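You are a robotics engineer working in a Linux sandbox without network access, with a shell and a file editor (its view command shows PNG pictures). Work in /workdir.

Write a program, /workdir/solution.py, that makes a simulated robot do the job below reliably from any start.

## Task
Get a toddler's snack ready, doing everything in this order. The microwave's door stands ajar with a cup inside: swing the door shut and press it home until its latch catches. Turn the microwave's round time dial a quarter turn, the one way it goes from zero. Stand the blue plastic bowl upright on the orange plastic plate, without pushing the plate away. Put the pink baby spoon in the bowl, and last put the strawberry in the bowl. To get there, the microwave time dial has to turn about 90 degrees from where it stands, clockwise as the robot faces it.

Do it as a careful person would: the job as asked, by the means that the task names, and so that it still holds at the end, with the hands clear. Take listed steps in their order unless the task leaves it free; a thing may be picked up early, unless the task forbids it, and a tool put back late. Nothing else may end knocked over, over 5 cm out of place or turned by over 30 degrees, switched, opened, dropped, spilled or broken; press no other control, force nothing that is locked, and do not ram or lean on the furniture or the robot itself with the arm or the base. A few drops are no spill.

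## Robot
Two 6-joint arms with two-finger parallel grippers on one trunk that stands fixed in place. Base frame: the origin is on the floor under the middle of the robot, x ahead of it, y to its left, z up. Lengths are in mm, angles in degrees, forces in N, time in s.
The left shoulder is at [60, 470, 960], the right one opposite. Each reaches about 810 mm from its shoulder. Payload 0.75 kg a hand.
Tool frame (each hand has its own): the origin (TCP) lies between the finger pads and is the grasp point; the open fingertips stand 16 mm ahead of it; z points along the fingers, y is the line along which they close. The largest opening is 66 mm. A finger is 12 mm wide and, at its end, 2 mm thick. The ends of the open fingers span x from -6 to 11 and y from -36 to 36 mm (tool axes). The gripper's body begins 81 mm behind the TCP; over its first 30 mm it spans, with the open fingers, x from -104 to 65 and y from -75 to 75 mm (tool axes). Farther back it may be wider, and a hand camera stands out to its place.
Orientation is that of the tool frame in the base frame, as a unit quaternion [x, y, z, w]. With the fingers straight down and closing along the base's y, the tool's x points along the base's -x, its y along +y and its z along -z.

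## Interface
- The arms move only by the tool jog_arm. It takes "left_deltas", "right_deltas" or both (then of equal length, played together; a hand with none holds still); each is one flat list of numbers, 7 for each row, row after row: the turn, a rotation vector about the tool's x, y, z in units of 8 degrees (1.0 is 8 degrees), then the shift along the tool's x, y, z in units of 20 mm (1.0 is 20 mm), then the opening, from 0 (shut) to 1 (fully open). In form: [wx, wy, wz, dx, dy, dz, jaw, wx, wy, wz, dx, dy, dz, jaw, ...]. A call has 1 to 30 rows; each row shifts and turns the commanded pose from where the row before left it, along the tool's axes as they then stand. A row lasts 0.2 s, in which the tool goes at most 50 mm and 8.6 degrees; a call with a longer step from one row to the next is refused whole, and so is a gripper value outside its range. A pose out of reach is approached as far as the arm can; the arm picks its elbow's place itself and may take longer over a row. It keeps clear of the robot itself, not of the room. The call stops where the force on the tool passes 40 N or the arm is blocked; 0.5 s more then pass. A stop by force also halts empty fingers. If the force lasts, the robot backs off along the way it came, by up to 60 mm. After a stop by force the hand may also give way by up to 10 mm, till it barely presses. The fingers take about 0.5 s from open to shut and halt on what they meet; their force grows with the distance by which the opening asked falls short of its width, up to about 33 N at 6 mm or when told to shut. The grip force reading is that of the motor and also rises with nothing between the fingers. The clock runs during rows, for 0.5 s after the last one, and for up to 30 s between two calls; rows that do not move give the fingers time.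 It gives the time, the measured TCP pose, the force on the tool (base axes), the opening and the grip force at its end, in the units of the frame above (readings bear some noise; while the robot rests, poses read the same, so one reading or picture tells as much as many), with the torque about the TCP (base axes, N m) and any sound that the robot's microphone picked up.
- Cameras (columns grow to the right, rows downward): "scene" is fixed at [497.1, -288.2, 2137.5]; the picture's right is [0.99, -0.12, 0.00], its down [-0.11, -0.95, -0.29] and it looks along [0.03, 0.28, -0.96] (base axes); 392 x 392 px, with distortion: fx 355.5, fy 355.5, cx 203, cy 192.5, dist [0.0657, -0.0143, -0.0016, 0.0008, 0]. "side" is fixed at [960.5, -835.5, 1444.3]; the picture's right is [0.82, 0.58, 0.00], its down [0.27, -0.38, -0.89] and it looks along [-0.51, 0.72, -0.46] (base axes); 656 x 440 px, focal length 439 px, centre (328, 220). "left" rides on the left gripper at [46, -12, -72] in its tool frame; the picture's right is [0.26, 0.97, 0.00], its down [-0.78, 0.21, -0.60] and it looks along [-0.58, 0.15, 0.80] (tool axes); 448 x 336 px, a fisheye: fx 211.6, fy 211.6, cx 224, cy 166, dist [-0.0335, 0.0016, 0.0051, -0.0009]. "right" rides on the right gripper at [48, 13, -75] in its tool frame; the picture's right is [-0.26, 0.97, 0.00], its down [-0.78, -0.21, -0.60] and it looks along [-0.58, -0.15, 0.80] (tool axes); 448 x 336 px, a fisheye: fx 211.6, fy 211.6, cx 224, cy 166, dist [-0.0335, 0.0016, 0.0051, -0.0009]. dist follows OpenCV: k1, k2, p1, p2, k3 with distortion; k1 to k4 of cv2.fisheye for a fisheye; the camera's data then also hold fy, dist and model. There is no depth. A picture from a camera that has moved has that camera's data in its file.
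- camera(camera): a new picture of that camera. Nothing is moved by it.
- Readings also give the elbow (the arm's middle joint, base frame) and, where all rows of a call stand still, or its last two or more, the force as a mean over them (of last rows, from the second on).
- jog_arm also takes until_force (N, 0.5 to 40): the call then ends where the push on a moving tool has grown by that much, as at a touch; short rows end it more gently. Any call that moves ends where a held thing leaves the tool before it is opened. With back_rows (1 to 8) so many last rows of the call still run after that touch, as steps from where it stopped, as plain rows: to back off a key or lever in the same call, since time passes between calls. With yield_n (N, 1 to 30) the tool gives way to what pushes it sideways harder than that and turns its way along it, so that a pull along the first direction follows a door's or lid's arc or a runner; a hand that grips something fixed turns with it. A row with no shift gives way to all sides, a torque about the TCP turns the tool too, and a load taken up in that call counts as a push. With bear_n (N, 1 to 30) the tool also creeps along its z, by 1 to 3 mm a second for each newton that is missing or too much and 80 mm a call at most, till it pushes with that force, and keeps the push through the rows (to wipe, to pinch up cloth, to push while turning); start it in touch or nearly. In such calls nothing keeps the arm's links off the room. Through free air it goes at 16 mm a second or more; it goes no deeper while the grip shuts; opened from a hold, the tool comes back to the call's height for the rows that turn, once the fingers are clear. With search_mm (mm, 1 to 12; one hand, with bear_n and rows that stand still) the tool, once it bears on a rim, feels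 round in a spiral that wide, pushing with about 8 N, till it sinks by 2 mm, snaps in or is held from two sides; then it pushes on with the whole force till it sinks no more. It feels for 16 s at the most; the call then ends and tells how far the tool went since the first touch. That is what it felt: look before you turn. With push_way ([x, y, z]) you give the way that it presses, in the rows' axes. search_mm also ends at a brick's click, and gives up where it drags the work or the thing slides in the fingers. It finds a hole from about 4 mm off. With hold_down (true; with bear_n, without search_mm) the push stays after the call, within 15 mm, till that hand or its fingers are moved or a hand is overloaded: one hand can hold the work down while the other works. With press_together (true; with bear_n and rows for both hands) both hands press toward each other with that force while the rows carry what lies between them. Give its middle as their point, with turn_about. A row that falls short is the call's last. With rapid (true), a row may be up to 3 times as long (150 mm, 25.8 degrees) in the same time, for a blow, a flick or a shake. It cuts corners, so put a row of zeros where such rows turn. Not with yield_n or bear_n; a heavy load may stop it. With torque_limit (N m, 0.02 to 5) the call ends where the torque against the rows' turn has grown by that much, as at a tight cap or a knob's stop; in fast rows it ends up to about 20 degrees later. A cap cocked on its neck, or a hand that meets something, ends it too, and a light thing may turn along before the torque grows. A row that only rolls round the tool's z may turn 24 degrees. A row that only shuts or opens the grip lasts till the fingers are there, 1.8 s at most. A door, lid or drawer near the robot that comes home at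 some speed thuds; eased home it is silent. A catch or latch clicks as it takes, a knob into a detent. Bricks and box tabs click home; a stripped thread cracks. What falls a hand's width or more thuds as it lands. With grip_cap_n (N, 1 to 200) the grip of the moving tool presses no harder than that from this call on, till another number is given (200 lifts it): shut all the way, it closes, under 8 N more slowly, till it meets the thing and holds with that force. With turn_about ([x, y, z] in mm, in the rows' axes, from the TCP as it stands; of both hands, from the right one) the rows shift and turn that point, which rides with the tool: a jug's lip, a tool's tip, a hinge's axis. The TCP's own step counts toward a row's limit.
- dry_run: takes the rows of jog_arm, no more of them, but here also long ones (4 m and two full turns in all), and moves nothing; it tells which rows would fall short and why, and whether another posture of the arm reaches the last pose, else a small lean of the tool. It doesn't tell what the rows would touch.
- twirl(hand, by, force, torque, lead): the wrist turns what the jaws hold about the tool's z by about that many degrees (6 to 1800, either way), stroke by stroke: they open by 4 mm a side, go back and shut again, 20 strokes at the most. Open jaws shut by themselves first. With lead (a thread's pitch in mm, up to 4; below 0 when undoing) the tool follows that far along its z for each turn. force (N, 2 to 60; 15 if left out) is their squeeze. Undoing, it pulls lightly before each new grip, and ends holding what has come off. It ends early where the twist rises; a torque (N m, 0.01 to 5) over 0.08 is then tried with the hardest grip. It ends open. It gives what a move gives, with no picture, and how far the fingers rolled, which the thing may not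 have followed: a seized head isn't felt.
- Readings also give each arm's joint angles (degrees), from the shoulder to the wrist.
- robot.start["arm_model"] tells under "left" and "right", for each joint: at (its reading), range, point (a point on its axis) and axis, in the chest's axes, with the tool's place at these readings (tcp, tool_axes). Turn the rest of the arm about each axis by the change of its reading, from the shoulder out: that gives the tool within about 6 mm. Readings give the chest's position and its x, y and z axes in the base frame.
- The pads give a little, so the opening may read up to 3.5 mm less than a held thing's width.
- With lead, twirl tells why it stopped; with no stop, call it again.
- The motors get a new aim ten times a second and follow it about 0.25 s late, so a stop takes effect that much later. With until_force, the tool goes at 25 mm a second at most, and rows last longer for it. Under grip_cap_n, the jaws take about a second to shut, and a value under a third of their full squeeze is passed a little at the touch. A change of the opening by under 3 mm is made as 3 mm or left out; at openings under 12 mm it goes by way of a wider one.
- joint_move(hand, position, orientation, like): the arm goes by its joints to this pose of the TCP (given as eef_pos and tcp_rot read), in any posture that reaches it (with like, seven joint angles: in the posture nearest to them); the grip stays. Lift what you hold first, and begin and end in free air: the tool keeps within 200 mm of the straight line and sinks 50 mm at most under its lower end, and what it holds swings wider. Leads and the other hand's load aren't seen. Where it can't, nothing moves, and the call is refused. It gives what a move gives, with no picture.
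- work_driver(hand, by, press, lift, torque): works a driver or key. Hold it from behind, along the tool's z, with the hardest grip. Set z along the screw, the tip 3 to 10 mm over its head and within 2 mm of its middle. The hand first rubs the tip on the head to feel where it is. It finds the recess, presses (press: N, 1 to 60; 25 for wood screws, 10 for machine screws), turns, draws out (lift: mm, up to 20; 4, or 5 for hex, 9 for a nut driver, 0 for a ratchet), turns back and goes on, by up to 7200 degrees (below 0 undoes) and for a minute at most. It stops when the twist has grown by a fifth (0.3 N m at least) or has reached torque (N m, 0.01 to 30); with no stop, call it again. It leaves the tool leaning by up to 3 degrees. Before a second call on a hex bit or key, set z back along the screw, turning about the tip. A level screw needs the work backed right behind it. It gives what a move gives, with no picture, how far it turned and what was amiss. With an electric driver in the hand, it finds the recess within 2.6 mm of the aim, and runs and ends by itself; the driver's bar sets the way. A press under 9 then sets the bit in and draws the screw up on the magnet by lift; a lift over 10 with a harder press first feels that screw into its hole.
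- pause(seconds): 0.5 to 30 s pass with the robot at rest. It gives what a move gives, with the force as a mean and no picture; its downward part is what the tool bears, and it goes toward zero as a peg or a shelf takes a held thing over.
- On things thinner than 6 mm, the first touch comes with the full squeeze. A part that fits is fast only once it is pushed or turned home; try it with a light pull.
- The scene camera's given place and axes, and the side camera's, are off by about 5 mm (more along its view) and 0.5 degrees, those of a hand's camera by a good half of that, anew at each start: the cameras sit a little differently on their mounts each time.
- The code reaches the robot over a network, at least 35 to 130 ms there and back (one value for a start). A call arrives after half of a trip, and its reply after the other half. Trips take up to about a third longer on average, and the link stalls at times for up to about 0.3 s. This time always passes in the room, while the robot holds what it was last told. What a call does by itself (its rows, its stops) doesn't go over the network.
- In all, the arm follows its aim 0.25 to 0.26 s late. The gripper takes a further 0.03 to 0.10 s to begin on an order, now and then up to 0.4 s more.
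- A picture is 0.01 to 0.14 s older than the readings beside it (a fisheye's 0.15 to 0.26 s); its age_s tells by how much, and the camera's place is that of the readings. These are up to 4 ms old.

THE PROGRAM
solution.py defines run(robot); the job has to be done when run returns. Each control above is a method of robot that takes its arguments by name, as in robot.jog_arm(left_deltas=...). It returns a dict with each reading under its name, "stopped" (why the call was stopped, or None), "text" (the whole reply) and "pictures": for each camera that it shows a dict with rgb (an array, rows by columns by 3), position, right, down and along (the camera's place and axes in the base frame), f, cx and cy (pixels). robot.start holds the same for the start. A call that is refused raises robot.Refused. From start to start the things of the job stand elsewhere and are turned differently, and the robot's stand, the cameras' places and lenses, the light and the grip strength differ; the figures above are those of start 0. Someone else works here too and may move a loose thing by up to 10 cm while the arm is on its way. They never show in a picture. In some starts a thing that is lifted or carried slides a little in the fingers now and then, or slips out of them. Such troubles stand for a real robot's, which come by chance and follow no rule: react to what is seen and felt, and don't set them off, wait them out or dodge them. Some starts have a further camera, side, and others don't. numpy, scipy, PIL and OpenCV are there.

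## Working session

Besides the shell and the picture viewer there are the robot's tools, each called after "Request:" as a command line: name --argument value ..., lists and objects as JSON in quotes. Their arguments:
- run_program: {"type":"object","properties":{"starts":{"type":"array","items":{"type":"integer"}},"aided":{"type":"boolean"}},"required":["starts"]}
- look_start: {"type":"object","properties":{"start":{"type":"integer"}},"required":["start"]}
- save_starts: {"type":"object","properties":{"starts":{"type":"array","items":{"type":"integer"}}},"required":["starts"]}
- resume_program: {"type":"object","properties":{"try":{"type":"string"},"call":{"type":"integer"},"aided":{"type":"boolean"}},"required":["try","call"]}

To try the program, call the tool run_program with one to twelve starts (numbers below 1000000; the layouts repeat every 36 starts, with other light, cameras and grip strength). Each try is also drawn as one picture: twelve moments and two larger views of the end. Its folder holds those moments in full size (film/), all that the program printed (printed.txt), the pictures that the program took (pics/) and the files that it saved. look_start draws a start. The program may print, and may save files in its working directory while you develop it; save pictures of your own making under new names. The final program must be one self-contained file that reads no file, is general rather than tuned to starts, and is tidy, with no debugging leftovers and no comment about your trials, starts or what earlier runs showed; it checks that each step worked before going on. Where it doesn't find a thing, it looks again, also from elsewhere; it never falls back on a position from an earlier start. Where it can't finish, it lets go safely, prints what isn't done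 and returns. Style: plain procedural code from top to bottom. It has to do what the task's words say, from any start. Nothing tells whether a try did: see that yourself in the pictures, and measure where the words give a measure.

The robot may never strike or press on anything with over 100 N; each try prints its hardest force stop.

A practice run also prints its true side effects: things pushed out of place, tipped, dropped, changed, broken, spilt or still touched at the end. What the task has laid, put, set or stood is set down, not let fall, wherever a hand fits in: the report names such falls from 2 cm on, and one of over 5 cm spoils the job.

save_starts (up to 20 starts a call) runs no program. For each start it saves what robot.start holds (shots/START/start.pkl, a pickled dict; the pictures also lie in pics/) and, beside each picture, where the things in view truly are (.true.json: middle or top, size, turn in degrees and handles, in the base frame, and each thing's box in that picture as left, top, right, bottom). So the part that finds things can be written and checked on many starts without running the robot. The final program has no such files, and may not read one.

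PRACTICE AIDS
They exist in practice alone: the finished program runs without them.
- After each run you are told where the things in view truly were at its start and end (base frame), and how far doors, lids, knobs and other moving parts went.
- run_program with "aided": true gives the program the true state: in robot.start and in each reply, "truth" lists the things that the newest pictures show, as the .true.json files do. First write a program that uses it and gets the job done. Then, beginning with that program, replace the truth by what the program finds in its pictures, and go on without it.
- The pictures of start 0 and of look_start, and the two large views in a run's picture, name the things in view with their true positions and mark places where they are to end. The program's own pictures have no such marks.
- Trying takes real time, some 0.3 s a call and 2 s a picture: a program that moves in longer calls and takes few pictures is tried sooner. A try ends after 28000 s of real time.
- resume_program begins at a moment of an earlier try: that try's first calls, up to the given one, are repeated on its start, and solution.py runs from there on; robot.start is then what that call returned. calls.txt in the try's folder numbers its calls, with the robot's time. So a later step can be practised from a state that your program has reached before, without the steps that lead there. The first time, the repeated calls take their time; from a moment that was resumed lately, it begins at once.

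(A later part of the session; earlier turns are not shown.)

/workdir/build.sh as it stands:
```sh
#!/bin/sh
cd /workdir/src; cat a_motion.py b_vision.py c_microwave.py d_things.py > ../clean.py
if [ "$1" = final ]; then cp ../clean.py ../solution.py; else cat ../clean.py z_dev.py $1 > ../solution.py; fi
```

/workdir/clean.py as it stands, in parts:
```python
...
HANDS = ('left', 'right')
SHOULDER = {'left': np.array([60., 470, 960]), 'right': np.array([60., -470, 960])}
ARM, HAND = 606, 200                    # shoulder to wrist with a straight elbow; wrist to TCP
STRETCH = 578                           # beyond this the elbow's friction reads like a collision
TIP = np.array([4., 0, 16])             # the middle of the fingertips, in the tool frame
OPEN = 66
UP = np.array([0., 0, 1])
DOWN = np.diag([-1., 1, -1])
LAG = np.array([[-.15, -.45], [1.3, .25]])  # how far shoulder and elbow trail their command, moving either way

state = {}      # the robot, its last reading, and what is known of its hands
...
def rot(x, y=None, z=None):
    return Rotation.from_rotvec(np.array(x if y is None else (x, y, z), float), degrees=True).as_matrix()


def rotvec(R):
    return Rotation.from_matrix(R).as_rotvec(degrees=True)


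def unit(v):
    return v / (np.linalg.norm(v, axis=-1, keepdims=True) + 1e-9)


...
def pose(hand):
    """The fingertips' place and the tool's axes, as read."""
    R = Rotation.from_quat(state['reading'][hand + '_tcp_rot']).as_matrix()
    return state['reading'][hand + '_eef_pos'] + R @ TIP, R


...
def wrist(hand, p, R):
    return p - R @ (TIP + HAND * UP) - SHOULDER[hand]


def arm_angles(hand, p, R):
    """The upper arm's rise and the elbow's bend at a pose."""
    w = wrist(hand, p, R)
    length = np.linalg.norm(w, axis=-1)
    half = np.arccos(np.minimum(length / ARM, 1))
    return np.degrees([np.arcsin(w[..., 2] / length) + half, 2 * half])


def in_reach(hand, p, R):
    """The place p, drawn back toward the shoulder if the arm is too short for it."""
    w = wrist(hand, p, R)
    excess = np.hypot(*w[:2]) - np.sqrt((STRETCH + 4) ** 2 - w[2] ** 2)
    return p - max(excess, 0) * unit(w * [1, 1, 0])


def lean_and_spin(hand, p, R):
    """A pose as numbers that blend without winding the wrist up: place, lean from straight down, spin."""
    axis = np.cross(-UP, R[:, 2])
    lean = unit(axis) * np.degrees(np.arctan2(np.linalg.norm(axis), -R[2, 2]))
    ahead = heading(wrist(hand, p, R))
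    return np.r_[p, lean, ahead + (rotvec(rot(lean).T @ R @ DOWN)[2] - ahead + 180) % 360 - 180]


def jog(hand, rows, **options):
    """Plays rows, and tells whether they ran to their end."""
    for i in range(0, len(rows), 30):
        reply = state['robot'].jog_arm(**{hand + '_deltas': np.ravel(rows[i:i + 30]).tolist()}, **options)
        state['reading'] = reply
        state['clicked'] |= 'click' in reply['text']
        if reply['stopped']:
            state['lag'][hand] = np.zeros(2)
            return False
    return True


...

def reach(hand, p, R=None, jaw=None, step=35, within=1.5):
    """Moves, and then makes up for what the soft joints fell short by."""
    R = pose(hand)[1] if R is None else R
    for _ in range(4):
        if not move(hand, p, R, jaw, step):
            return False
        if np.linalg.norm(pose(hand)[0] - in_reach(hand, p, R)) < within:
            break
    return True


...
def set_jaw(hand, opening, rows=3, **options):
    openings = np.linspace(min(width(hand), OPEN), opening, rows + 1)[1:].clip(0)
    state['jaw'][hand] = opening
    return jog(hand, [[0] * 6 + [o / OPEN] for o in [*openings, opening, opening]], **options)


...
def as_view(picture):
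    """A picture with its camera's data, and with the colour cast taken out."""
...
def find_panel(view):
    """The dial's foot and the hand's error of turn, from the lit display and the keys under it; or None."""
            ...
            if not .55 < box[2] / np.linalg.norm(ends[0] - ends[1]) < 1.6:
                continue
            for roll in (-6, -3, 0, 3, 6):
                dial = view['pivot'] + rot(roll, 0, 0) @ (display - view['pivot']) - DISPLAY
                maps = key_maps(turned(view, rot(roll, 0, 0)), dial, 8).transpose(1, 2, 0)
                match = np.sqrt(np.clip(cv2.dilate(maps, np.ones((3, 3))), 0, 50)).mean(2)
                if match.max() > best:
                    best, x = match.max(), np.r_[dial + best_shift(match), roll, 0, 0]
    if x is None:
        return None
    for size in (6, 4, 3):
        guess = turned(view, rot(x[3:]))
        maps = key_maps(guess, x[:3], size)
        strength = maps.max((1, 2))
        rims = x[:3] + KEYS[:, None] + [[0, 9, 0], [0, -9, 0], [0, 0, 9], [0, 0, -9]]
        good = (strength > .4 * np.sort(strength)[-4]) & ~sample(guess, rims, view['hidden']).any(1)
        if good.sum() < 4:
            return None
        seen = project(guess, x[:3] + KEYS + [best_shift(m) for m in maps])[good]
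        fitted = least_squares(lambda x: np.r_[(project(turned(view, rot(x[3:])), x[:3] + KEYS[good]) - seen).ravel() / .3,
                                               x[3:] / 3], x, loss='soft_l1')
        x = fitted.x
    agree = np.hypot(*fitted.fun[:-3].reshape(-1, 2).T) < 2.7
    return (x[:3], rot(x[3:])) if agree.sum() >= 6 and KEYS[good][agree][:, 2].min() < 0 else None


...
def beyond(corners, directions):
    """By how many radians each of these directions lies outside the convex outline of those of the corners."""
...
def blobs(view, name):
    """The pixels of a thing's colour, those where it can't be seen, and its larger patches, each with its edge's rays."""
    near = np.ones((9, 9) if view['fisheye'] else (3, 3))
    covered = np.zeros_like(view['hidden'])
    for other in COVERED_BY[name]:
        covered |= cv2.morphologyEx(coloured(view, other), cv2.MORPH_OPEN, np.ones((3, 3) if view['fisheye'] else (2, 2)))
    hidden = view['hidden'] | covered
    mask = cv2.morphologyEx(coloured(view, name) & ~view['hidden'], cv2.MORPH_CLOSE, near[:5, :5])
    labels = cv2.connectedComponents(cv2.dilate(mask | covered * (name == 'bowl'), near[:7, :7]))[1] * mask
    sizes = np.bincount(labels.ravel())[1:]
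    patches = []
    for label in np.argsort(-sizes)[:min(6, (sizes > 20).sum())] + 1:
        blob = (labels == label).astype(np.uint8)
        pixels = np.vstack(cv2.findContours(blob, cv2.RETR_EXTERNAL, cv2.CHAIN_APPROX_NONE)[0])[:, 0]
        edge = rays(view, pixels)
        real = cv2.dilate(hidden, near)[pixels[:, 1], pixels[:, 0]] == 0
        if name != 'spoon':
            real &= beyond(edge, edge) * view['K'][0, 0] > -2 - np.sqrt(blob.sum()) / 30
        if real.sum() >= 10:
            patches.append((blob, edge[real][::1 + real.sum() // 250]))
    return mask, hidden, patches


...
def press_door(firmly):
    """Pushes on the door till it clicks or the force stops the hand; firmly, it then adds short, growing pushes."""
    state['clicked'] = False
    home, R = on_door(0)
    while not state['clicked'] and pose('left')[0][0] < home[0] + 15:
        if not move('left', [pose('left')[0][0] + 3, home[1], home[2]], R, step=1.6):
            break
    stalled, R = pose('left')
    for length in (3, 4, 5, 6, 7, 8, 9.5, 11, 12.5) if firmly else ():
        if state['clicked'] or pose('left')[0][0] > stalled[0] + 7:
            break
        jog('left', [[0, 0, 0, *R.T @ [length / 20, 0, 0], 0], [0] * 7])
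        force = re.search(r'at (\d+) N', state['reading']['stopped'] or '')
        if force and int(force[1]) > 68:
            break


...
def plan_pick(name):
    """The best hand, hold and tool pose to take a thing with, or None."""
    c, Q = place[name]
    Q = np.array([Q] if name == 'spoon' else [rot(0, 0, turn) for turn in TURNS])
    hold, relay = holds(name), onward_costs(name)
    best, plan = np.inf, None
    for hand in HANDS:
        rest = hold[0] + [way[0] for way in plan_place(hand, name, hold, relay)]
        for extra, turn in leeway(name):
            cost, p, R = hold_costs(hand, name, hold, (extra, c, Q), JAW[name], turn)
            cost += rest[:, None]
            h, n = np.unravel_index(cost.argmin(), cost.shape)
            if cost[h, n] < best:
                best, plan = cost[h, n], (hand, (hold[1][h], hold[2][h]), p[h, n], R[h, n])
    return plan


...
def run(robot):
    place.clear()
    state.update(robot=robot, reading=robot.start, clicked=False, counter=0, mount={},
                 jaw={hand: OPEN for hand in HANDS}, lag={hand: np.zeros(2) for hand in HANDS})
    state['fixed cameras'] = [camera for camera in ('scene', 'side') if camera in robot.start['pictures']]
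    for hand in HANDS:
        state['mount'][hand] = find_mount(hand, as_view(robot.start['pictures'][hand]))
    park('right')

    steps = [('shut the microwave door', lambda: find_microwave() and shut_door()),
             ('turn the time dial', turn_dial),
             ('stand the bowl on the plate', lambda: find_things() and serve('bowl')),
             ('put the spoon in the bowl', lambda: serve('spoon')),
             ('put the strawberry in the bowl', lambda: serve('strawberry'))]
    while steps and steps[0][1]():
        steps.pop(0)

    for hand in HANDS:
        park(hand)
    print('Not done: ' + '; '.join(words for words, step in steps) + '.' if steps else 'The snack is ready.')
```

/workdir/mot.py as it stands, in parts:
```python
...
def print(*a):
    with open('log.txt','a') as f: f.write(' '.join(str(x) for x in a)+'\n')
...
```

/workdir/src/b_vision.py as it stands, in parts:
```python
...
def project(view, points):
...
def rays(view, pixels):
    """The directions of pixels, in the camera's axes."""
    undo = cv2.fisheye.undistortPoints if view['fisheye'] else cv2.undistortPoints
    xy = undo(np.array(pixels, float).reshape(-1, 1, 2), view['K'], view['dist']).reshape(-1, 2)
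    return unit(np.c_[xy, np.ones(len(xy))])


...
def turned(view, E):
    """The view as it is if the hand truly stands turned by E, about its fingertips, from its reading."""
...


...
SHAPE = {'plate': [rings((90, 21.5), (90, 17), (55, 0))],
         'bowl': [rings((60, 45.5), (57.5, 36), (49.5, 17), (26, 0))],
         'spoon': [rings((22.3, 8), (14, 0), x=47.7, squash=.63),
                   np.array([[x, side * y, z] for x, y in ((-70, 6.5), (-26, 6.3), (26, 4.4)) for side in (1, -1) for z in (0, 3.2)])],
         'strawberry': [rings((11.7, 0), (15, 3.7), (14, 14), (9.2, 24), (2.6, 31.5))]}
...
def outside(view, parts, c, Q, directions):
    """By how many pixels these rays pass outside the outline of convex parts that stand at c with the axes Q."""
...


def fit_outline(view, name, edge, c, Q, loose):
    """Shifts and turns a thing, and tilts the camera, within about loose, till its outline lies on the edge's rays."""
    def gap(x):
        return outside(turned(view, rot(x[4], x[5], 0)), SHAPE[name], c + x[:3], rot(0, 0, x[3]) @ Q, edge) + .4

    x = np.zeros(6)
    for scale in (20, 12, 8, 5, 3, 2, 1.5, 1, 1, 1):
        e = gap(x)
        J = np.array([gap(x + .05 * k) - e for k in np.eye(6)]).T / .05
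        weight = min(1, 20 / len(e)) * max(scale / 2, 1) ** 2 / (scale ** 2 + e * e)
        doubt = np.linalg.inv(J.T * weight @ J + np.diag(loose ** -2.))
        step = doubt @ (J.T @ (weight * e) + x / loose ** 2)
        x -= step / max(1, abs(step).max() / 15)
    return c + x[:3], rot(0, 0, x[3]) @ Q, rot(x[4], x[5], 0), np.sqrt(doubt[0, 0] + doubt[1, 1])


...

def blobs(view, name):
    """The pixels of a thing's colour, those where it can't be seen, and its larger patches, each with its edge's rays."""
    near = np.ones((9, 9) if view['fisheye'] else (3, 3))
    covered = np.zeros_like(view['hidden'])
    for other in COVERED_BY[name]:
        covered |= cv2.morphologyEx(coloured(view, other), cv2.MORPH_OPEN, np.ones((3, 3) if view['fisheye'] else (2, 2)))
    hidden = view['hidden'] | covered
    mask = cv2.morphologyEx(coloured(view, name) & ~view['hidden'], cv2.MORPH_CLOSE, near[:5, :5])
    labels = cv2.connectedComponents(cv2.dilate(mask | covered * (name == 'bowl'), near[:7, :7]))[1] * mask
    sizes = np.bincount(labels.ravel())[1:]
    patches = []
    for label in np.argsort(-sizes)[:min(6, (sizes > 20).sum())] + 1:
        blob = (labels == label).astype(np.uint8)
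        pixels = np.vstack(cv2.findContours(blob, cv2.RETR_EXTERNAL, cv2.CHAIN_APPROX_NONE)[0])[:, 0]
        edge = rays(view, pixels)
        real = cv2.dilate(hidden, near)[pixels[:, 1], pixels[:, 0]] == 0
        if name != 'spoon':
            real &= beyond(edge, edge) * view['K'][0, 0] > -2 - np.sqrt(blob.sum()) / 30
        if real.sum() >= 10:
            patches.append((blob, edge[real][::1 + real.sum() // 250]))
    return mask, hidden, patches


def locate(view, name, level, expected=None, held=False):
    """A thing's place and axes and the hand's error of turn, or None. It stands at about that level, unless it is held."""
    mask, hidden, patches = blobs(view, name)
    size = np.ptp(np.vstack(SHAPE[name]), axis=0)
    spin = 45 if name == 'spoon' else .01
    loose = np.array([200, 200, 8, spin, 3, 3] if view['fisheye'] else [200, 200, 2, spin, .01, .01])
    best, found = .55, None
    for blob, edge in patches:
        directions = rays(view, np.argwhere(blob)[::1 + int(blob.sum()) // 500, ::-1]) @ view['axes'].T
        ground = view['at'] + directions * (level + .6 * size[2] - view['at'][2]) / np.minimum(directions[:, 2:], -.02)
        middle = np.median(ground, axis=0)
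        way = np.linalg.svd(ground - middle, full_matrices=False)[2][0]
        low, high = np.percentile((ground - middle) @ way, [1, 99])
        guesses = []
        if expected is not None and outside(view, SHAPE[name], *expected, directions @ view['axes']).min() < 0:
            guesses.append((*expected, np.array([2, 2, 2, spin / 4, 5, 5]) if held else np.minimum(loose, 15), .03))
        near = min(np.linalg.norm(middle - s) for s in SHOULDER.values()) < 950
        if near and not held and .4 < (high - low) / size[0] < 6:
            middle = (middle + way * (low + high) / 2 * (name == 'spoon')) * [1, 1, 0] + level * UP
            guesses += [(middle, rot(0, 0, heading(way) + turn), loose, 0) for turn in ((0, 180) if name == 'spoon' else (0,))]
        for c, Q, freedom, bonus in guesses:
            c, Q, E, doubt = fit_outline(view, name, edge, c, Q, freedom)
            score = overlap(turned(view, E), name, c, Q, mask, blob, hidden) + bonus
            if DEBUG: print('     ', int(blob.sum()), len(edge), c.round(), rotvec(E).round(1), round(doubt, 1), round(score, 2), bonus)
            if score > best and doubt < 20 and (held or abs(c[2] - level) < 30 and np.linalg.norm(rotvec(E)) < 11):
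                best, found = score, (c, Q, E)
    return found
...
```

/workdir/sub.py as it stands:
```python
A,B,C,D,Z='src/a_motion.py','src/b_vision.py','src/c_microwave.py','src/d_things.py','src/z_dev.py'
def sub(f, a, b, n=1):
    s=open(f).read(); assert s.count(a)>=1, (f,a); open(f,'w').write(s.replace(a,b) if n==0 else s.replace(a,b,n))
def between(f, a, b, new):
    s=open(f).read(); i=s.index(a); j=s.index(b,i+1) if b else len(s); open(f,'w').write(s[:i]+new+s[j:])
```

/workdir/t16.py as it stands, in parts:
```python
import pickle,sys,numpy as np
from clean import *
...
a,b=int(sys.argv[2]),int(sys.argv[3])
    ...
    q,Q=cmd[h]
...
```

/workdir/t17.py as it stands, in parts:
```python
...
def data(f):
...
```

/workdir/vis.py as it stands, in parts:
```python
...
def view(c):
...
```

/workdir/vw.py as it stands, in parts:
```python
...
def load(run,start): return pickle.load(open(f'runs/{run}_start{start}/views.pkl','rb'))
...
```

```bash
cd /workdir; cat > t18.py <<'E'
from t17 import *
F=[f for f in sorted(glob.glob('runs/009_*/calls.pkl')) if 'start1/' not in f]
DD=[data(f) for f in F]
G=[(i,h) for i in range(len(F)) for h in (0,1)]
for j in (0,1):
  for feats in ([2],[3],[2,3],[2,3,13],[2,3,13,14]):
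    X=[];Y=[]
    for g,(i,h) in enumerate(G):
        D=DD[i]; S=D[(D[:,0]==h)&(abs(D[:,4+j])>.25)&(abs(D[:,4+j])<12)]
        up=(S[:,4+j]>0)[:,None]; f=np.c_[np.ones(len(S)),S[:,feats]/100]
        X.append(np.c_[f*up,f*~up,np.tile(np.eye(len(G))[g],(len(S),1))]); Y.append(S[:,7+j])
    X=np.vstack(X);Y=np.concatenate(Y); k=2*(1+len(feats))
    r=least_squares(lambda b:np.r_[X@b-Y,b[k:]*.3],np.zeros(X.shape[1]),loss='soft_l1',f_scale=.15)
    e=X@r.x-Y; print(j,feats,r.x[:k//2].round(3).tolist(),r.x[k//2:k].round(3).tolist(),'off',r.x[k:],'res',np.percentile(abs(e),[50,80,95]))
E
python t18.py; grep -n '!!' runs/009_start0/log.txt | cut -c1-150 | head; python t16.py 0 20 48 | cut -c1-190
```

```text
0 [2] [-0.257, 0.548] [-1.121, 0.23] off [ 0.01 -1.14  0.03  0.16 -0.08  0.33  0.03  0.08 -0.39  0.31] res [0.12 0.24 0.54]
0 [3] [0.081, 0.378] [-1.034, 0.167] off [ 0.1  -1.15 -0.04  0.11  0.05  0.24  0.01  0.07 -0.24  0.18] res [0.13 0.28 0.57]
0 [2, 3] [-0.45, 0.415, 0.135] [-1.121, 0.159, 0.056] off [ 0.04 -1.15  0.02  0.14 -0.05  0.31  0.02  0.07 -0.33  0.27] res [0.12 0.24 0.54]
0 [2, 3, 13] [1.175, 0.21, 0.123, -1.104] [-0.644, 0.091, 0.059, -0.322] off [ 0.04 -1.15  0.01  0.14 -0.04  0.3   0.03  0.07 -0.32  0.26] res [0.12 0.25 0.54]
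0 [2, 3, 13, 14] [2.044, 0.075, 0.137, -1.466, -0.195] [-0.131, -0.006, 0.083, -0.525, -0.152] off [ 0.05 -1.16  0.01  0.13 -0.03  0.3   0.03  0.07 -0.32  0.26] res [0.12 0.25 0.54]
1 [2] [-0.249, 0.104] [-0.649, 0.007] off [ 0.15 -0.27  0.17 -0.25  0.32 -0.13  0.25 -0.3   0.15 -0.08] res [0.2  0.42 0.66]
1 [3] [0.185, 0.012] [-0.632, 0.002] off [ 0.15 -0.26  0.15 -0.25  0.32 -0.14  0.25 -0.29  0.15 -0.09] res [0.2  0.43 0.68]
1 [2, 3] [-0.17, 0.182, -0.074] [-0.658, 0.037, -0.023] off [ 0.12 -0.26  0.18 -0.24  0.28 -0.12  0.25 -0.29  0.12 -0.06] res [0.2  0.42 0.66]
1 [2, 3, 13] [5.783, -0.581, -0.112, -4.077] [-0.671, 0.014, -0.004, 0.025] off [ 0.13 -0.27  0.15 -0.25  0.3  -0.13  0.29 -0.28  0.16 -0.1 ] res [0.2  0.42 0.67]
1 [2, 3, 13, 14] [6.008, -0.614, -0.109, -4.166, -0.053] [-0.538, -0.01, 0.001, -0.035, -0.031] off [ 0.13 -0.27  0.15 -0.25  0.3  -0.13  0.29 -0.28  0.16 -0.1 ] res [0.2  0.42 0.67]
12:   !! 12 jog_arm [] stopped in row 5 (left hand): the force on the tool passed its limit at 40 N (the readings are from after the stop); the comman
27:   !! 24 jog_arm [] stopped in row 4 (left hand): the force on the tool passed its limit at 40 N (the readings are from after the stop); the comman
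29:   !! 26 jog_arm [] stopped in row 2 (left hand): the force on the tool passed its limit at 40 N (the readings are from after the stop); the comman
30:   !! 27 jog_arm [] stopped in row 2 (left hand): the force on the tool passed its limit at 40 N (the readings are from after the stop); the comman
31:   !! 28 jog_arm [] stopped in row 2 (left hand): the force on the tool passed its limit at 40 N (the readings are from after the stop); the comman
32:   !! 29 jog_arm [] stopped in row 2 (left hand): the force on the tool passed its limit at 40 N (the readings are from after the stop); the comman
33:   !! 30 jog_arm ['heard: click'] stopped in row 2 (left hand): the force on the tool passed its limit at 40 N (the readings are from after the sto
20 l 4 [ 674.8  394.2 1127.4] c-m [ 4.3  0.2 -6.3] [0.3 0.7 0.3] lag [-1.13, -0.86] dA [-8.7, -20.28] F [-20.6   0.5  -7.2] w 0.0 
21 l 6 [ 708.3  391.2 1123.5] c-m [ 2.6 -2.7 -7.6] [ 0.   0.6 -0.1] lag [-0.9, -0.31] dA [-7.47, -10.82] F [-23.9   4.6  -8.1] w 0.0 
22 l 6 [ 726.6  384.8 1124.2] c-m [ 2.3 -2.3 -7. ] [0.2 0.5 0.2] lag [-0.83, -0.34] dA [-4.49, -7.05] F [-25.9   5.3  -8.9] w 0.0 
23 l 4 [ 732.   383.8 1124. ] c-m [ 2.1 -2.7 -8. ] [0.4 0.7 0.2] lag [-0.92, -0.43] dA [-1.69, -2.67] F [-25.9   6.1  -8. ] w 0.0 
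24 l 4 [ 734.7  383.6 1124. ] c-m [0. 0. 0.] [0. 0. 0.] lag [0.0, 0.0] dA [-1.05, -2.08] F [ 6.8 -1.3  6.5] w 0.0 STOP
25 l 2 [ 734.5  383.7 1124.2] c-m [ 3.2 -0.1 -0.2] [ 0.1 -0.3 -0.1] lag [-0.73, -1.04] dA [-0.08, -0.33] F [-33.3   5.9 -11.8] w 0.0 
26 l 2 [ 735.3  383.5 1123.8] c-m [0. 0. 0.] [0. 0. 0.] lag [0.0, 0.0] dA [-0.38, -0.72] F [ 9.7 -3.7  8.7] w 0.0 STOP
27 l 2 [ 734.8  383.5 1124. ] c-m [0. 0. 0.] [0. 0. 0.] lag [0.0, 0.0] dA [-0.06, -0.32] F [ 8.8 -2.7  6.8] w 0.0 STOP
28 l 2 [ 735.6  383.6 1124. ] c-m [0. 0. 0.] [0. 0. 0.] lag [0.0, 0.0] dA [-0.49, -1.12] F [12.  -2.4 10.3] w 0.0 STOP
29 l 2 [ 735.7  383.6 1124.2] c-m [0. 0. 0.] [0. 0. 0.] lag [0.0, 0.0] dA [-0.36, -0.95] F [ 5.2 -2.1  6.8] w 0.0 STOP
30 l 2 [ 738.1  384.  1122.5] c-m [0. 0. 0.] [0. 0. 0.] lag [0.0, 0.0] dA [-0.96, -1.59] F [20.4 -2.8  8.9] w 0.0 STOP
31 l 6 [ 696.2  384.5 1123.2] c-m [-2.7 -0.4 12.6] [-0.4 -1.2 -0.3] lag [1.05, -0.08] dA [10.49, 16.83] F [26.6 -4.2  6.7] w 0.0 
32 l 4 [ 614.3  344.1 1111.8] c-m [-1.8 -0.1  6.1] [-0.2 -0.3 -0.4] lag [0.65, -0.12] dA [16.5, 31.5] F [18.2 -6.8 -0.3] w 0.0 
33 l 5 [ 647.2  243.  1057.6] c-m [ 4.5 -1.7 -7.8] [-0.1  0.6  0.4] lag [-1.45, -1.21] dA [-17.58, -8.19] F [-15.8  10.    1.1] w 0.0 
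34 l 2 [ 650.9  241.5 1049. ] c-m [ 4.5 -0.5 -8.6] [0.  0.5 0.3] lag [-1.41, -0.89] dA [-1.52, -1.23] F [-15.1  10.4   0.1] w 0.0 
35 l 3 [ 651.8  242.1 1049.3] c-m [ 3.6 -1.1 -8.9] [-0.   0.5 -0.1] lag [-1.24, -0.56] dA [-0.16, -0.33] F [-15.1  10.4   0.7] w 66.0 
37 l 2 [ 651.5  240.2 1050.2] c-m [0.6 2.7 1.8] [-0.1  0.2 -0. ] lag [0.33, 0.04] dA [0.0, 0.34] F [12.8 -7.4  0.9] w 66.0 
39 l 3 [ 690.9  243.4 1048.2] c-m [ 4.2  0.1 -8.7] [-0.1  0.7  0.1] lag [-1.26, -0.91] dA [-6.24, -9.23] F [-19.7   7.5   0.8] w 26.1 
40 l 4 [ 713.4  242.2 1046.1] c-m [ 3.6  0.6 -9.5] [-0.3  0.6  0.2] lag [-1.2, -0.67] dA [-4.24, -6.92] F [-21.1   8.9  -0.6] w 26.1 
41 l 2 [ 716.5  241.5 1047.6] c-m [  4.2   1.  -10.1] [-0.3  0.7  0.2] lag [-1.31, -0.79] dA [-0.58, -1.09] F [-20.8   8.2   0. ] w 26.1 
42 l 2 [ 719.9  242.3 1046.6] c-m [ 3.8  0.8 -9.8] [-0.2  0.7  0.4] lag [-1.31, -0.88] dA [-0.58, -0.83] F [-20.    8.4   0.7] w 26.1 
43 l 2 [ 722.1  241.8 1044.7] c-m [ 4.   1.3 -8.9] [-0.   0.6  0.2] lag [-1.23, -0.87] dA [-0.65, -0.95] F [-19.4   9.4   0.8] w 26.1 
44 l 2 [ 725.5  242.5 1044.8] c-m [ 3.9  1.  -9.3] [-0.1  0.9  0. ] lag [-1.16, -0.85] dA [-0.65, -0.97] F [-20.3   7.6   1.7] w 26.1 
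45 l 2 [ 729.1  242.7 1042.9] c-m [ 3.2  0.4 -9. ] [-0.2  0.8  0.1] lag [-1.11, -0.74] dA [-0.65, -1.07] F [-21.1   9.    1.1] w 26.1 
46 l 2 [ 731.   241.7 1042.6] c-m [ 3.7  0.8 -8.7] [-0.1  0.7  0.2] lag [-1.19, -0.91] dA [-0.52, -0.82] F [-19.9   8.1   3. ] w 26.1 
47 l 5 [ 732.3  242.7 1043.3] c-m [ 2.4 -0.2 -9.4] [-0.2  0.8  0.1] lag [-1.02, -0.58] dA [-0.17, -0.33] F [-20.7   8.8   0.7] w 11.2 
48 l 24 [ 730.5  238.4 1039. ] c-m [  1.1   0.2 -15.3] [0.6 1.5 0.1] lag [-1.09, 0.04] dA [-0.27, 0.26] F [3.  1.  3.3] w 12.5 
464
```

```bash
cd /workdir; cat > e1.py <<'E'
from sub import *
sub(A,"""LAG = np.array([[-.15, -.45], [1.3, .25]])  # how far shoulder and elbow trail their command, moving either way
""","")
sub(A,"STRETCH = 578 ","STRETCH = 584 ")
between(A,"def jog(","def reach(",'''def lead(hand, p, R, angles):
    """A pose with shoulder and elbow turned further by these angles."""
    w = wrist(hand, p, R)
    axis = unit(np.cross(w, UP))
    elbow = SHOULDER[hand] + rot(axis * arm_angles(hand, p, R)[1] / 2) @ unit(w) * ARM / 2
    for joint, by in ((elbow, -angles[1]), (SHOULDER[hand], angles[0])):
        p, R = joint + rot(axis * by) @ (p - joint), rot(axis * by) @ R
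    return p, R


def play(hand, p, R):
    """By how much the commands of shoulder and elbow exceed their readings: turning back, and turning on."""
    out = np.hypot(*wrist(hand, p, R)[:2])
    return np.array([[-1.05 + .0023 * out, -.55], [-.35 + .0054 * out, .2]]) + state['bias'][hand]


def reset_command(hand):
    """At the start and after a stop, the arm is told to stay where it is."""
    state['bias'][hand] = np.zeros(2)
    state['command'][hand] = lead(hand, *pose(hand), play(hand, *pose(hand)).mean(0))


def jog(hand, aims, **options):
    """Commands one place, axes and opening after the other, and tells whether the hand got through them."""
    p, Q = state['command'][hand]
    tcp, rows = p - Q @ TIP, []
    for p, R, opening in aims:
        turn, shift = rotvec(Q.T @ R), p - R @ TIP - tcp
        parts = 1 + int(max(np.linalg.norm(turn) / 8.4, np.linalg.norm(shift) / 48))
        for _ in range(parts):
            rows.append([*turn / parts / 8, *Q.T @ shift / parts / 20, opening / OPEN])
            tcp, Q = tcp + shift / parts, Q @ rot(turn / parts)
    state['command'][hand] = tcp + Q @ TIP, Q
    for i in range(0, len(rows), 30):
        state['reading'] = state['robot'].jog_arm(**{hand + '_deltas': np.ravel(rows[i:i + 30]).tolist()}, **options)
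        state['clicked'] |= 'click' in state['reading']['text']
        if state['reading']['stopped']:
            reset_command(hand)
            return False
    return True


def move(hand, p, R=None, jaw=None, step=35, turn=6):
    """Takes the fingertips straight to p. The command leads shoulder and elbow by what their friction takes."""
    here, command = pose(hand), state['command'][hand]
    R = here[1] if R is None else R
    p = in_reach(hand, np.array(p, float), R)
    if jaw is not None:
        state['jaw'][hand] = jaw
    start = angles = arm_angles(hand, *here)
    lag = arm_angles(hand, *command) - start
    q, Q = lead(hand, *here, lag)
    offset, twist = command[0] - q, command[1] @ Q.T
    pressing = np.clip(lag - play(hand, *here), [[-3], [0]], [[0], [3]])

    a, b = lean_and_spin(hand, *here), lean_and_spin(hand, p, R)
    count = 1 + int(max(np.linalg.norm(p - here[0]) / step, (np.linalg.norm((b - a)[3:6]) + abs(b[6] - a[6])) / turn))
    aims, sense = [], np.zeros(2)
    for blend in np.linspace(a, b, count + 1)[1:]:
        q, Q = blended(blend)
        change = arm_angles(hand, q, Q) - angles
        turning = abs(change) > .08
        angles, sense = angles + turning * change, np.where(turning, np.sign(change), sense)
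        back, on = play(hand, q, Q) + pressing
        lag = np.where(turning, np.where(sense > 0, on, back), lag)
        q, Q = lead(hand, q, Q, lag)
        aims.append((q + offset, twist @ Q, state['jaw'][hand]))
    if not jog(hand, aims + aims[-1:]):
        return False

    angles = arm_angles(hand, *pose(hand))
    back, on = play(hand, *pose(hand))
    unforeseen = arm_angles(hand, *state['command'][hand]) - angles - np.where(sense > 0, on, back)
    state['bias'][hand] += unforeseen * (sense * (angles - start) > .15)
    return True


''')
sub(A,"def lead(",'''def blended(numbers):
    return numbers[:3], rot(numbers[3:6]) @ rot(0, 0, numbers[6]) @ DOWN


def lead(''')
sub(A,"return jog(hand, [[0] * 6 + [o / OPEN] for o in [*openings, opening, opening]], **options)",
 "return jog(hand, [(*state['command'][hand], o) for o in [*openings, opening, opening]], **options)")
sub(C,"""    stalled, R = pose('left')
""","""    stalled = pose('left')[0]
""")
sub(C,"""        jog('left', [[0, 0, 0, *R.T @ [length / 20, 0, 0], 0], [0] * 7])
""","""        p, R = state['command']['left']
        jog('left', [(p + [length, 0, 0], R, 0)] * 2)
""")
sub(D,"""mount={},
                 jaw={hand: OPEN for hand in HANDS}, lag={hand: np.zeros(2) for hand in HANDS})""","""mount={}, jaw={}, bias={}, command={})""")
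sub(D,"""    for hand in HANDS:
        state['mount']""","""    for hand in HANDS:
        reset_command(hand)
        state['jaw'][hand] = OPEN
        state['mount']""")

# vision
between(B,"def fit_outline(","def blobs(",'''def fit_outline(view, name, edge, c, Q, loose, about):
    """Shifts a thing, turns it about a point and tilts the camera, within about loose, till its outline lies on the edge's rays."""
    def moved(x):
        return about + rot(0, 0, x[3]) @ (c - about) + x[:3], rot(0, 0, x[3]) @ Q

    def gap(x):
        return outside(turned(view, rot(x[4], x[5], 0)), SHAPE[name], *moved(x), edge) + .4

    x = np.zeros(6)
    for scale in (20, 12, 8, 5, 3, 2, 1.5, 1, 1, 1):
        e = gap(x)
        J = np.array([gap(x + .05 * k) - e for k in np.eye(6)]).T / .05
        weight = min(1, 20 / len(e)) * max(scale / 2, 1) ** 2 / (scale ** 2 + e * e)
        doubt = np.linalg.inv(J.T * weight @ J + np.diag(loose ** -2.))
        step = doubt @ (J.T @ (weight * e) + x / loose ** 2)
        x -= step / max(1, abs(step).max() / 15)
    return *moved(x), rot(x[4], x[5], 0), np.sqrt(doubt[0, 0] + doubt[1, 1])


def overlap(view, name, c, Q, mask, blob, hidden):
    """The share that a thing's outline and the pixels of its colour have in common; glare counts for little."""
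    pixels = project(view, np.vstack(SHAPE[name]) @ Q.T + c)
    low, high = np.clip([pixels.min(0) - 2, pixels.max(0) + 3], 0, mask.shape[::-1]).astype(int)
    step = 1 + max(high - low) // 120
    grid = np.mgrid[low[0]:high[0]:step, low[1]:high[1]:step].reshape(2, -1).T
    grid = grid[hidden[grid[:, 1], grid[:, 0]] == 0]
    if len(grid) < 12:
        return 0
    x, y = grid[outside(view, SHAPE[name], c, Q, rays(view, grid)) < 0].T
    glare = (view['rgb'][y, x].mean(1) > 215) > mask[y, x]
    return mask[y, x].sum() / max(len(x) - .75 * glare.sum() + (blob > hidden).sum() / step ** 2 - blob[y, x].sum(), 1)


''')
sub(B,"""    best, found = .55, None
""","""    gripped = np.array([3, 3, 3, spin / 3, 5, 5])
    pieces = [patch for patch in patches if expected is not None and outside(view, SHAPE[name], *expected, patch[1]).min() < 8]
    if len(pieces) > 1:
        patches.append((sum(blob for blob, edge in pieces), np.vstack([edge for blob, edge in pieces])))
    best, found = .55, None
""")
sub(B,"np.array([2, 2, 2, spin / 4, 5, 5]) if held","gripped if held")
sub(B,"fit_outline(view, name, edge, c, Q, freedom)","fit_outline(view, name, edge, c, Q, freedom, view['pivot'] if held else c)")
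E
python e1.py && ./build.sh && python vt.py 009:0:405,428,449 009:29:64,67 2>&1 | tail -50; python vt.py 008 009
```

```text
009:0:405,428,449 405 spoon 920.375186612177 [564.0, -61.0, 919.0]
      228 49 [589. -68. 911.] [-0. -1.  0.] 8.6 0.57 0.03
      170 71 [577. -65. 907.] [0. 0. 0.] 6.4 0.56 0.03
      113 39 [632. 105. 924.] [0. 2. 0.] 8.1 0.03 0
      113 39 [594.  54. 926.] [-2.  3.  0.] 14.8 0.02 0
      398 120 [575. -63. 906.] [0. 2. 0.] 4.8 0.62 0.03
      398 120 [570. -62. 911.] [0. 1. 0.] 4.8 0.58 0
      398 120 [554. -56. 922.] [0. 0. 0.] 8.0 0.24 0
009:0:405,428,449 428 spoon 920.375186612177 [564.0, -61.0, 919.0]
      217 48 [589. -68. 912.] [-0. -1.  0.] 9.0 0.54 0.03
      165 69 [574. -64. 909.] [1. 0. 0.] 5.6 0.56 0.03
      106 27 [634. 107. 922.] [-1.  1.  0.] 8.7 0.03 0
      106 27 [610.  81. 923.] [-1.  2.  0.] 46.5 0.05 0
      382 117 [575. -63. 907.] [1. 2. 0.] 4.9 0.58 0.03
      382 117 [570. -62. 911.] [0. 1. 0.] 5.0 0.55 0
      382 117 [554. -57. 921.] [0. 0. 0.] 8.1 0.21 0
009:0:405,428,449 449 spoon 920.375186612177 [564.0, -61.0, 919.0]
      240 61 [576. -63. 908.] [0. 0. 0.] 6.5 0.61 0.03
      228 49 [589. -68. 911.] [-0. -1.  0.] 8.7 0.58 0.03
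      115 47 [527.  43. 941.] [-3.  6.  0.] 11.9 0.05 0
      115 47 [559.  75. 937.] [-1.  4.  0.] 14.0 0.07 0
      468 110 [574. -64. 907.] [0. 2. 0.] 4.9 0.66 0.03
      468 110 [568. -62. 912.] [-0.  1.  0.] 4.9 0.62 0
      468 110 [552. -56. 922.] [0. 0. 0.] 7.8 0.28 0
009:29:64,67 64 bowl 927.5300871345457 [653.0, -112.0, 938.0]
      11919 179 [ 641. -130.  936.] [7. 1. 0.] 1.5 0.86 0.03
      11919 179 [ 640. -131.  937.] [7. 1. 0.] 1.3 0.83 0
009:29:64,67 67 bowl 927.5300871345457 [653.0, -112.0, 938.0]
      13396 187 [ 645. -129.  932.] [ 5. -0.  0.] 1.3 0.9 0.03
      13396 187 [ 644. -130.  933.] [ 5. -1.  0.] 1.4 0.87 0
bowl fixed 45 | none 0 xy [15. 19. 23.] | none 0 xy [12. 19. 23.]
bowl hand 63 | none 7 xy [ 6. 17. 39.] | none 0 xy [ 5.  9. 22.]
bowl held 46 | none 0 xy [ 6. 11. 60.] | none 0 xy [ 5.  8. 13.]
plate fixed 46 | none 4 xy [ 8. 18. 19.] | none 0 xy [10. 17. 22.]
plate hand 31 | none 19 xy [ 4. 44. 50.] | none 0 xy [ 6.  9. 11.]
spoon fixed 27 | none 0 xy [13. 21. 23.] | none 0 xy [13. 21. 23.]
spoon hand 30 | none 6 xy [4. 8. 8.] | none 0 xy [ 5. 11. 11.]
strawberry fixed 11 | none 0 xy [10. 17. 20.] | none 0 xy [10. 17. 20.]
strawberry hand 12 | none 0 xy [4. 7. 8.] | none 0 xy [4. 7. 8.]
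009:29 64 bowl hand [ 2. -5.  8.] [-12. -18.  21.] [7. 1. 0.]
009:29 67 bowl hand [ 0. -8. 11.] [ -8. -17.  17.] [ 5. -0.  0.]
```

View /workdir/pics/vw.png

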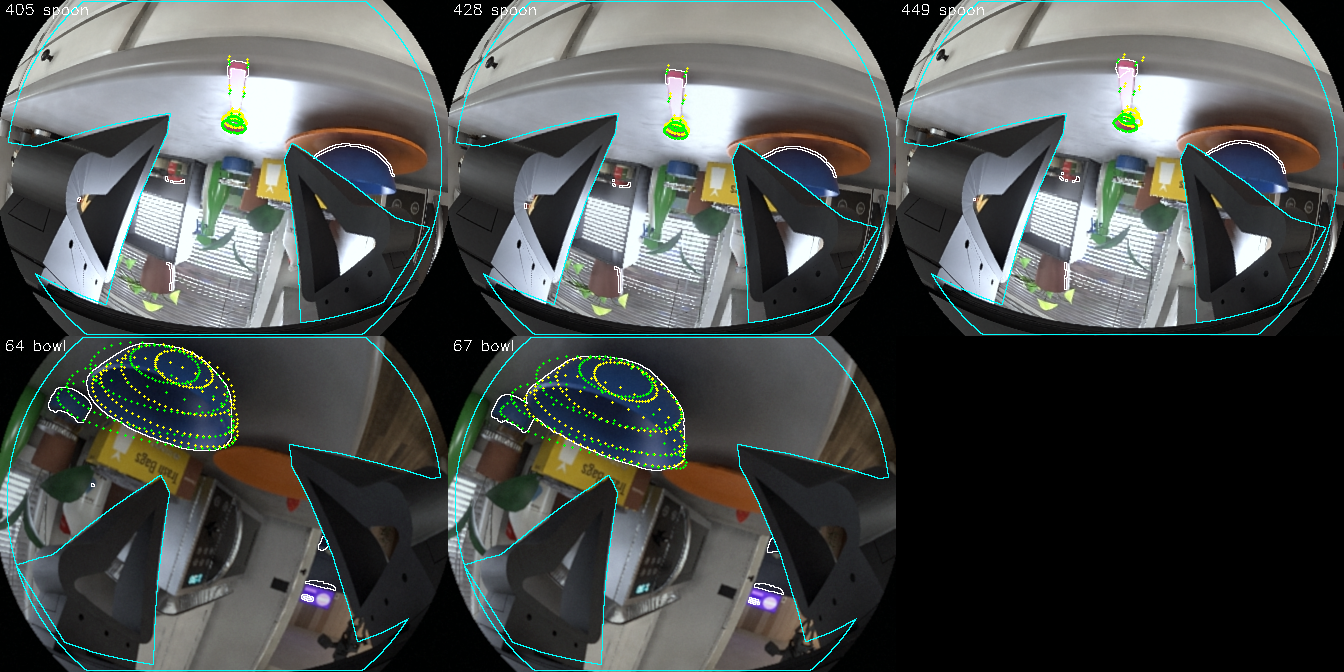

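```bash
cd /workdir; cat > e2.py <<'E'
from sub import *
sub(B,"""        if name != 'spoon':
            real &= beyond(edge, edge) * view['K'][0, 0] > -2 - np.sqrt(blob.sum()) / 30
        if real.sum() >= 10:
            patches.append((blob, edge[real][::1 + real.sum() // 250]))
""","""        convex = real & (beyond(edge, edge) * view['K'][0, 0] > -2 - np.sqrt(blob.sum()) / 30)
        for kept in (real, convex) if name != 'spoon' and convex.sum() < .95 * real.sum() else (real,):
            if kept.sum() >= 10:
                patches.append((blob, edge[kept][::1 + kept.sum() // 250]))
""")
sub(B,"""    if len(pieces) > 1:
""","""    if name == 'spoon' and len(pieces) > 1:
""")
sub(B,"best, found = .55, None","best, found = .5, None")
E
python e2.py && ./build.sh && python vt.py 009:29:64,67 2>&1 | tail -50; time python vt.py 008 009
cat > t19.py <<'E'
import json,glob,numpy as np,cv2
from clean import *
for f in sorted(glob.glob('runs/009_start1/pics/0*_left.png'))[1:]:
    j=json.load(open(f[:-3]+'json')); j['rgb']=cv2.imread(f)[...,::-1]
    v=as_view(j); r=find_panel(v); print(f,r and (r[0].round(),rotvec(r[1]).round(1)))
E
python t19.py
```

```text
009:29:64,67 64 bowl 927.5300871345457 [653.0, -112.0, 938.0]
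      11919 228 [ 654. -118.  925.] [-2. -0.  0.] 1.0 0.94 0.03
      11919 228 [ 653. -119.  925.] [-2. -0.  0.] 1.1 0.91 0
      11919 179 [ 641. -130.  936.] [7. 1. 0.] 1.5 0.86 0.03
      11919 179 [ 640. -131.  937.] [7. 1. 0.] 1.3 0.83 0
009:29:64,67 67 bowl 927.5300871345457 [653.0, -112.0, 938.0]
      13396 228 [ 654. -118.  924.] [-1. -0.  0.] 1.0 0.94 0.03
      13396 228 [ 653. -120.  926.] [-1. -1.  0.] 1.4 0.9 0
      13396 187 [ 645. -129.  932.] [ 5. -0.  0.] 1.3 0.9 0.03
      13396 187 [ 644. -130.  933.] [ 5. -1.  0.] 1.4 0.87 0
bowl fixed 45 | none 0 xy [15. 19. 23.] | none 0 xy [12. 19. 23.]
bowl hand 63 | none 7 xy [ 6. 17. 39.] | none 0 xy [ 5.  8. 14.]
bowl held 46 | none 0 xy [ 6. 11. 60.] | none 0 xy [ 6.  8. 12.]
plate fixed 46 | none 4 xy [ 8. 18. 19.] | none 0 xy [10. 17. 22.]
plate hand 31 | none 19 xy [ 4. 44. 50.] | none 0 xy [ 6.  9. 11.]
spoon fixed 27 | none 0 xy [13. 21. 23.] | none 0 xy [13. 21. 23.]
spoon hand 30 | none 6 xy [4. 8. 8.] | none 0 xy [ 5. 11. 11.]
strawberry fixed 11 | none 0 xy [10. 17. 20.] | none 0 xy [10. 17. 20.]
strawberry hand 12 | none 0 xy [4. 7. 8.] | none 0 xy [4. 7. 8.]
runs/009_start1/pics/005_left.png None
runs/009_start1/pics/007_left.png (array([ 756.,  146., 1031.]), array([-1.3,  0. ,  0.3]))
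runs/009_start1/pics/009_left.png (array([ 758.,  151., 1038.]), array([-1.2, -0.7,  1.2]))
runs/009_start1/pics/012_left.png None
runs/009_start1/pics/014_left.png None
runs/009_start1/pics/016_left.png None
real	0m20.584s
user	0m38.552s
sys	0m0.736s
```

```bash
cd /workdir; python - <<'E'
import cv2,glob,numpy as np
F=sorted(glob.glob('runs/009_start1/pics/0*_left.png'))[1:]
I=[cv2.imread(f) for f in F]
cv2.imwrite('pics/a.png',np.vstack([np.hstack(I[:3]),np.hstack(I[3:6])]))
E
```

```text
(no output)
```

View /workdir/pics/a.png

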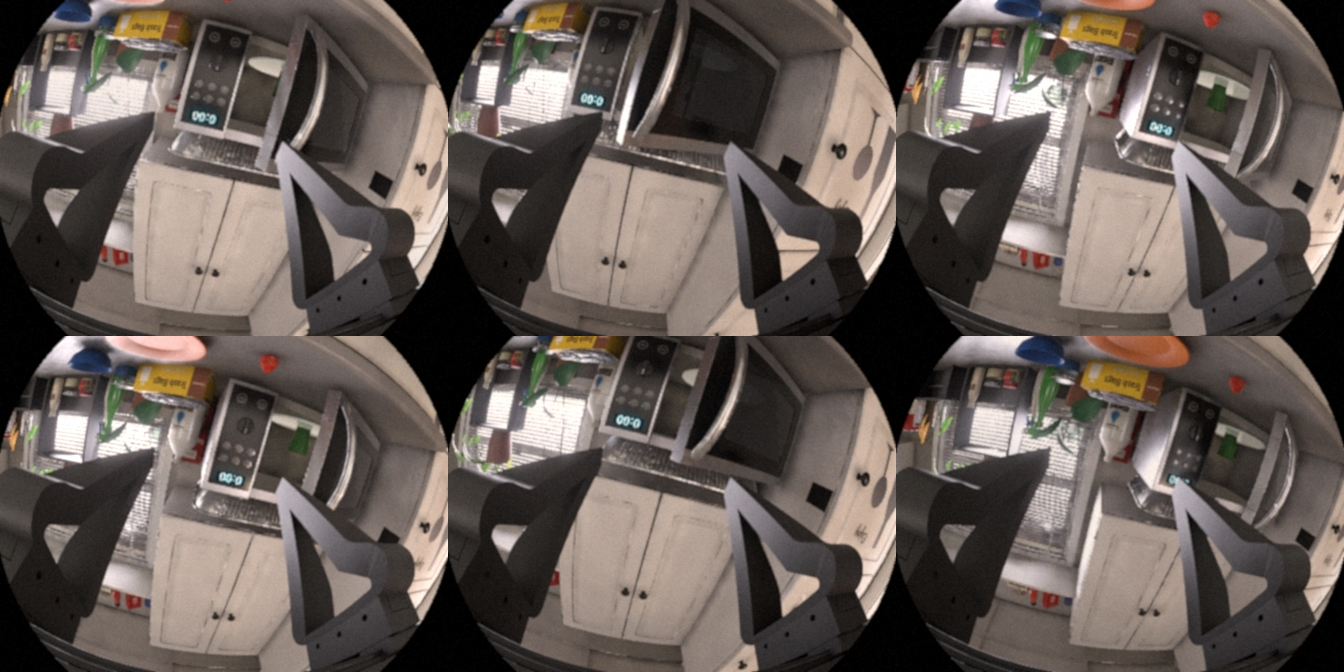

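```bash
cd /workdir; cat > t19.py <<'E'
import json,glob,numpy as np,cv2,re,sys
src=open('clean.py').read()
src=src.replace("    if x is None:\n        return None\n","    print('   boxes',boxes[boxes[:,4]>15].tolist(),best,None if x is None else x.round())\n    if x is None:\n        return None\n")
src=src.replace("        if good.sum() < 4:","        print('     ',x.round(1),strength.round(1),good*1)\n        if good.sum() < 4:")
src=src.replace("    return (x[:3], rot(x[3:])) if agree","    print('     res',np.hypot(*fitted.fun[:-3].reshape(-1, 2).T).round(1))\n    return (x[:3], rot(x[3:])) if agree")
exec(src)
np.set_printoptions(suppress=True,linewidth=200)
for f in sorted(glob.glob('runs/009_start1/pics/0*_left.png'))[1:]:
    j=json.load(open(f[:-3]+'json')); j['rgb']=cv2.imread(f)[...,::-1]
    v=as_view(j); r=find_panel(v); print(f,r and (r[0].round(),rotvec(r[1]).round(1)))
E
python t19.py
```

```text
   boxes [[52, 11, 7, 7, 29], [78, 14, 13, 8, 31], [99, 18, 11, 21, 93], [160, 61, 7, 10, 44], [119, 66, 7, 6, 18], [83, 71, 25, 22, 250], [188, 108, 30, 17, 348]] 3.1020334 [ 573.  139. 1017.    0.    0.    0.]
      [ 572.9  138.6 1016.7    0.     0.     0. ] [ 9.8  3.1  8.3  9.3  5.   9.  52.7 12.8] [1 0 1 1 1 1 0 0]
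      [ 583.4  123.4 1013.8    0.4   -0.    -2.9] [ 9.5  2.8  7.4  9.2  5.   8.6 52.2 11.5] [1 0 1 1 1 1 1 0]
      [ 579.3  138.6 1004.9   -0.6    1.3   -0. ] [ 9.5  1.5  8.   9.2  3.   8.9 52.1 12.7] [1 0 1 1 0 1 1 0]
     res [3.  1.4 2.  1.1 0.1]
runs/009_start1/pics/005_left.png None
   boxes [[68, 14, 8, 6, 35], [85, 57, 6, 6, 16], [57, 66, 19, 19, 138], [86, 73, 7, 4, 19], [102, 74, 16, 7, 67], [132, 92, 24, 15, 251], [175, 113, 4, 9, 16]] 2.656977 [ 759.  143. 1027.    0.    0.    0.]
      [ 759.1  143.3 1027.1    0.     0.     0. ] [ 7.5  7.1  5.6  5.4  5.3  4.7 12.5 11.6] [1 1 1 1 1 1 1 1]
      [ 755.4  145.1 1029.3   -1.3    0.2    0.2] [ 7.5  7.1  5.6  5.4  5.1  4.7 13.  12.3] [1 1 1 1 1 1 1 1]
      [ 755.9  145.8 1030.5   -1.3    0.     0.3] [ 7.5  7.1  5.6  5.4  5.1  4.7 13.1 12.3] [1 1 1 1 1 1 1 1]
     res [0.3 0.3 0.1 0.6 0.9 0.4 0.8 1. ]
runs/009_start1/pics/007_left.png (array([ 756.,  146., 1031.]), array([-1.3,  0. ,  0.3]))
   boxes [[100, 0, 4, 10, 23], [125, 10, 30, 14, 120], [200, 65, 7, 10, 50], [116, 78, 25, 17, 219], [149, 88, 17, 17, 157], [252, 120, 25, 16, 241]] 2.956875 [ 762.  143. 1034.    0.    0.    0.]
      [ 762.2  143.  1034.3    0.     0.     0. ] [ 4.7  8.1 10.2  7.4  8.6  9.3 13.  12.8] [1 1 1 1 1 1 1 1]
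      [ 757.4  152.1 1037.3   -1.3   -0.7    1.3] [ 4.7  8.1 10.2  7.6  8.6  9.3 13.1 13.2] [1 1 1 1 1 1 1 1]
      [ 758.   151.5 1038.4   -1.2   -0.8    1.2] [ 4.7  8.1 10.2  7.5  8.6  9.3 13.2 13.2] [1 1 1 1 1 1 1 1]
     res [0.5 0.7 0.2 3.8 0.3 2.  1.3 1.2]
runs/009_start1/pics/009_left.png (array([ 758.,  151., 1038.]), array([-1.2, -0.7,  1.2]))
   boxes [[69, 19, 7, 12, 40], [107, 31, 18, 11, 100], [177, 76, 7, 10, 47], [135, 79, 16, 10, 62], [98, 86, 22, 21, 244], [153, 92, 7, 10, 48], [219, 137, 25, 12, 227]] 3.2767494 [ 622. -125.  868.   -3.    0.    0.]
      [ 622.4 -125.4  868.3   -3.     0.     0. ] [ 3.4  2.1  6.5 57.5 56.1 55.5  0.   0. ] [1 0 1 0 0 0 0 0]
runs/009_start1/pics/012_left.png None
   boxes [[91, 0, 10, 4, 30], [148, 42, 6, 6, 23], [74, 53, 21, 19, 276], [168, 78, 27, 14, 282]] 3.423843 [ 509.   34. 1018.    0.    0.    0.]
      [ 508.6   33.7 1017.5    0.     0.     0. ] [ 3.   8.6 11.  53.4 46.7 60.1  0.   0. ] [0 1 1 0 0 0 0 0]
runs/009_start1/pics/014_left.png None
   boxes [[153, 23, 22, 10, 103], [215, 76, 8, 8, 46], [131, 83, 17, 19, 130], [156, 90, 7, 10, 48], [174, 91, 11, 8, 50], [272, 138, 22, 11, 130]] 2.854817 [ 731. -190.  823.    6.    0.    0.]
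      [ 730.9 -189.9  823.2    6.     0.     0. ] [ 1.2  4.   1.7 49.2 40.3 39.   0.   0. ] [0 1 1 0 0 0 0 0]
runs/009_start1/pics/016_left.png None
```

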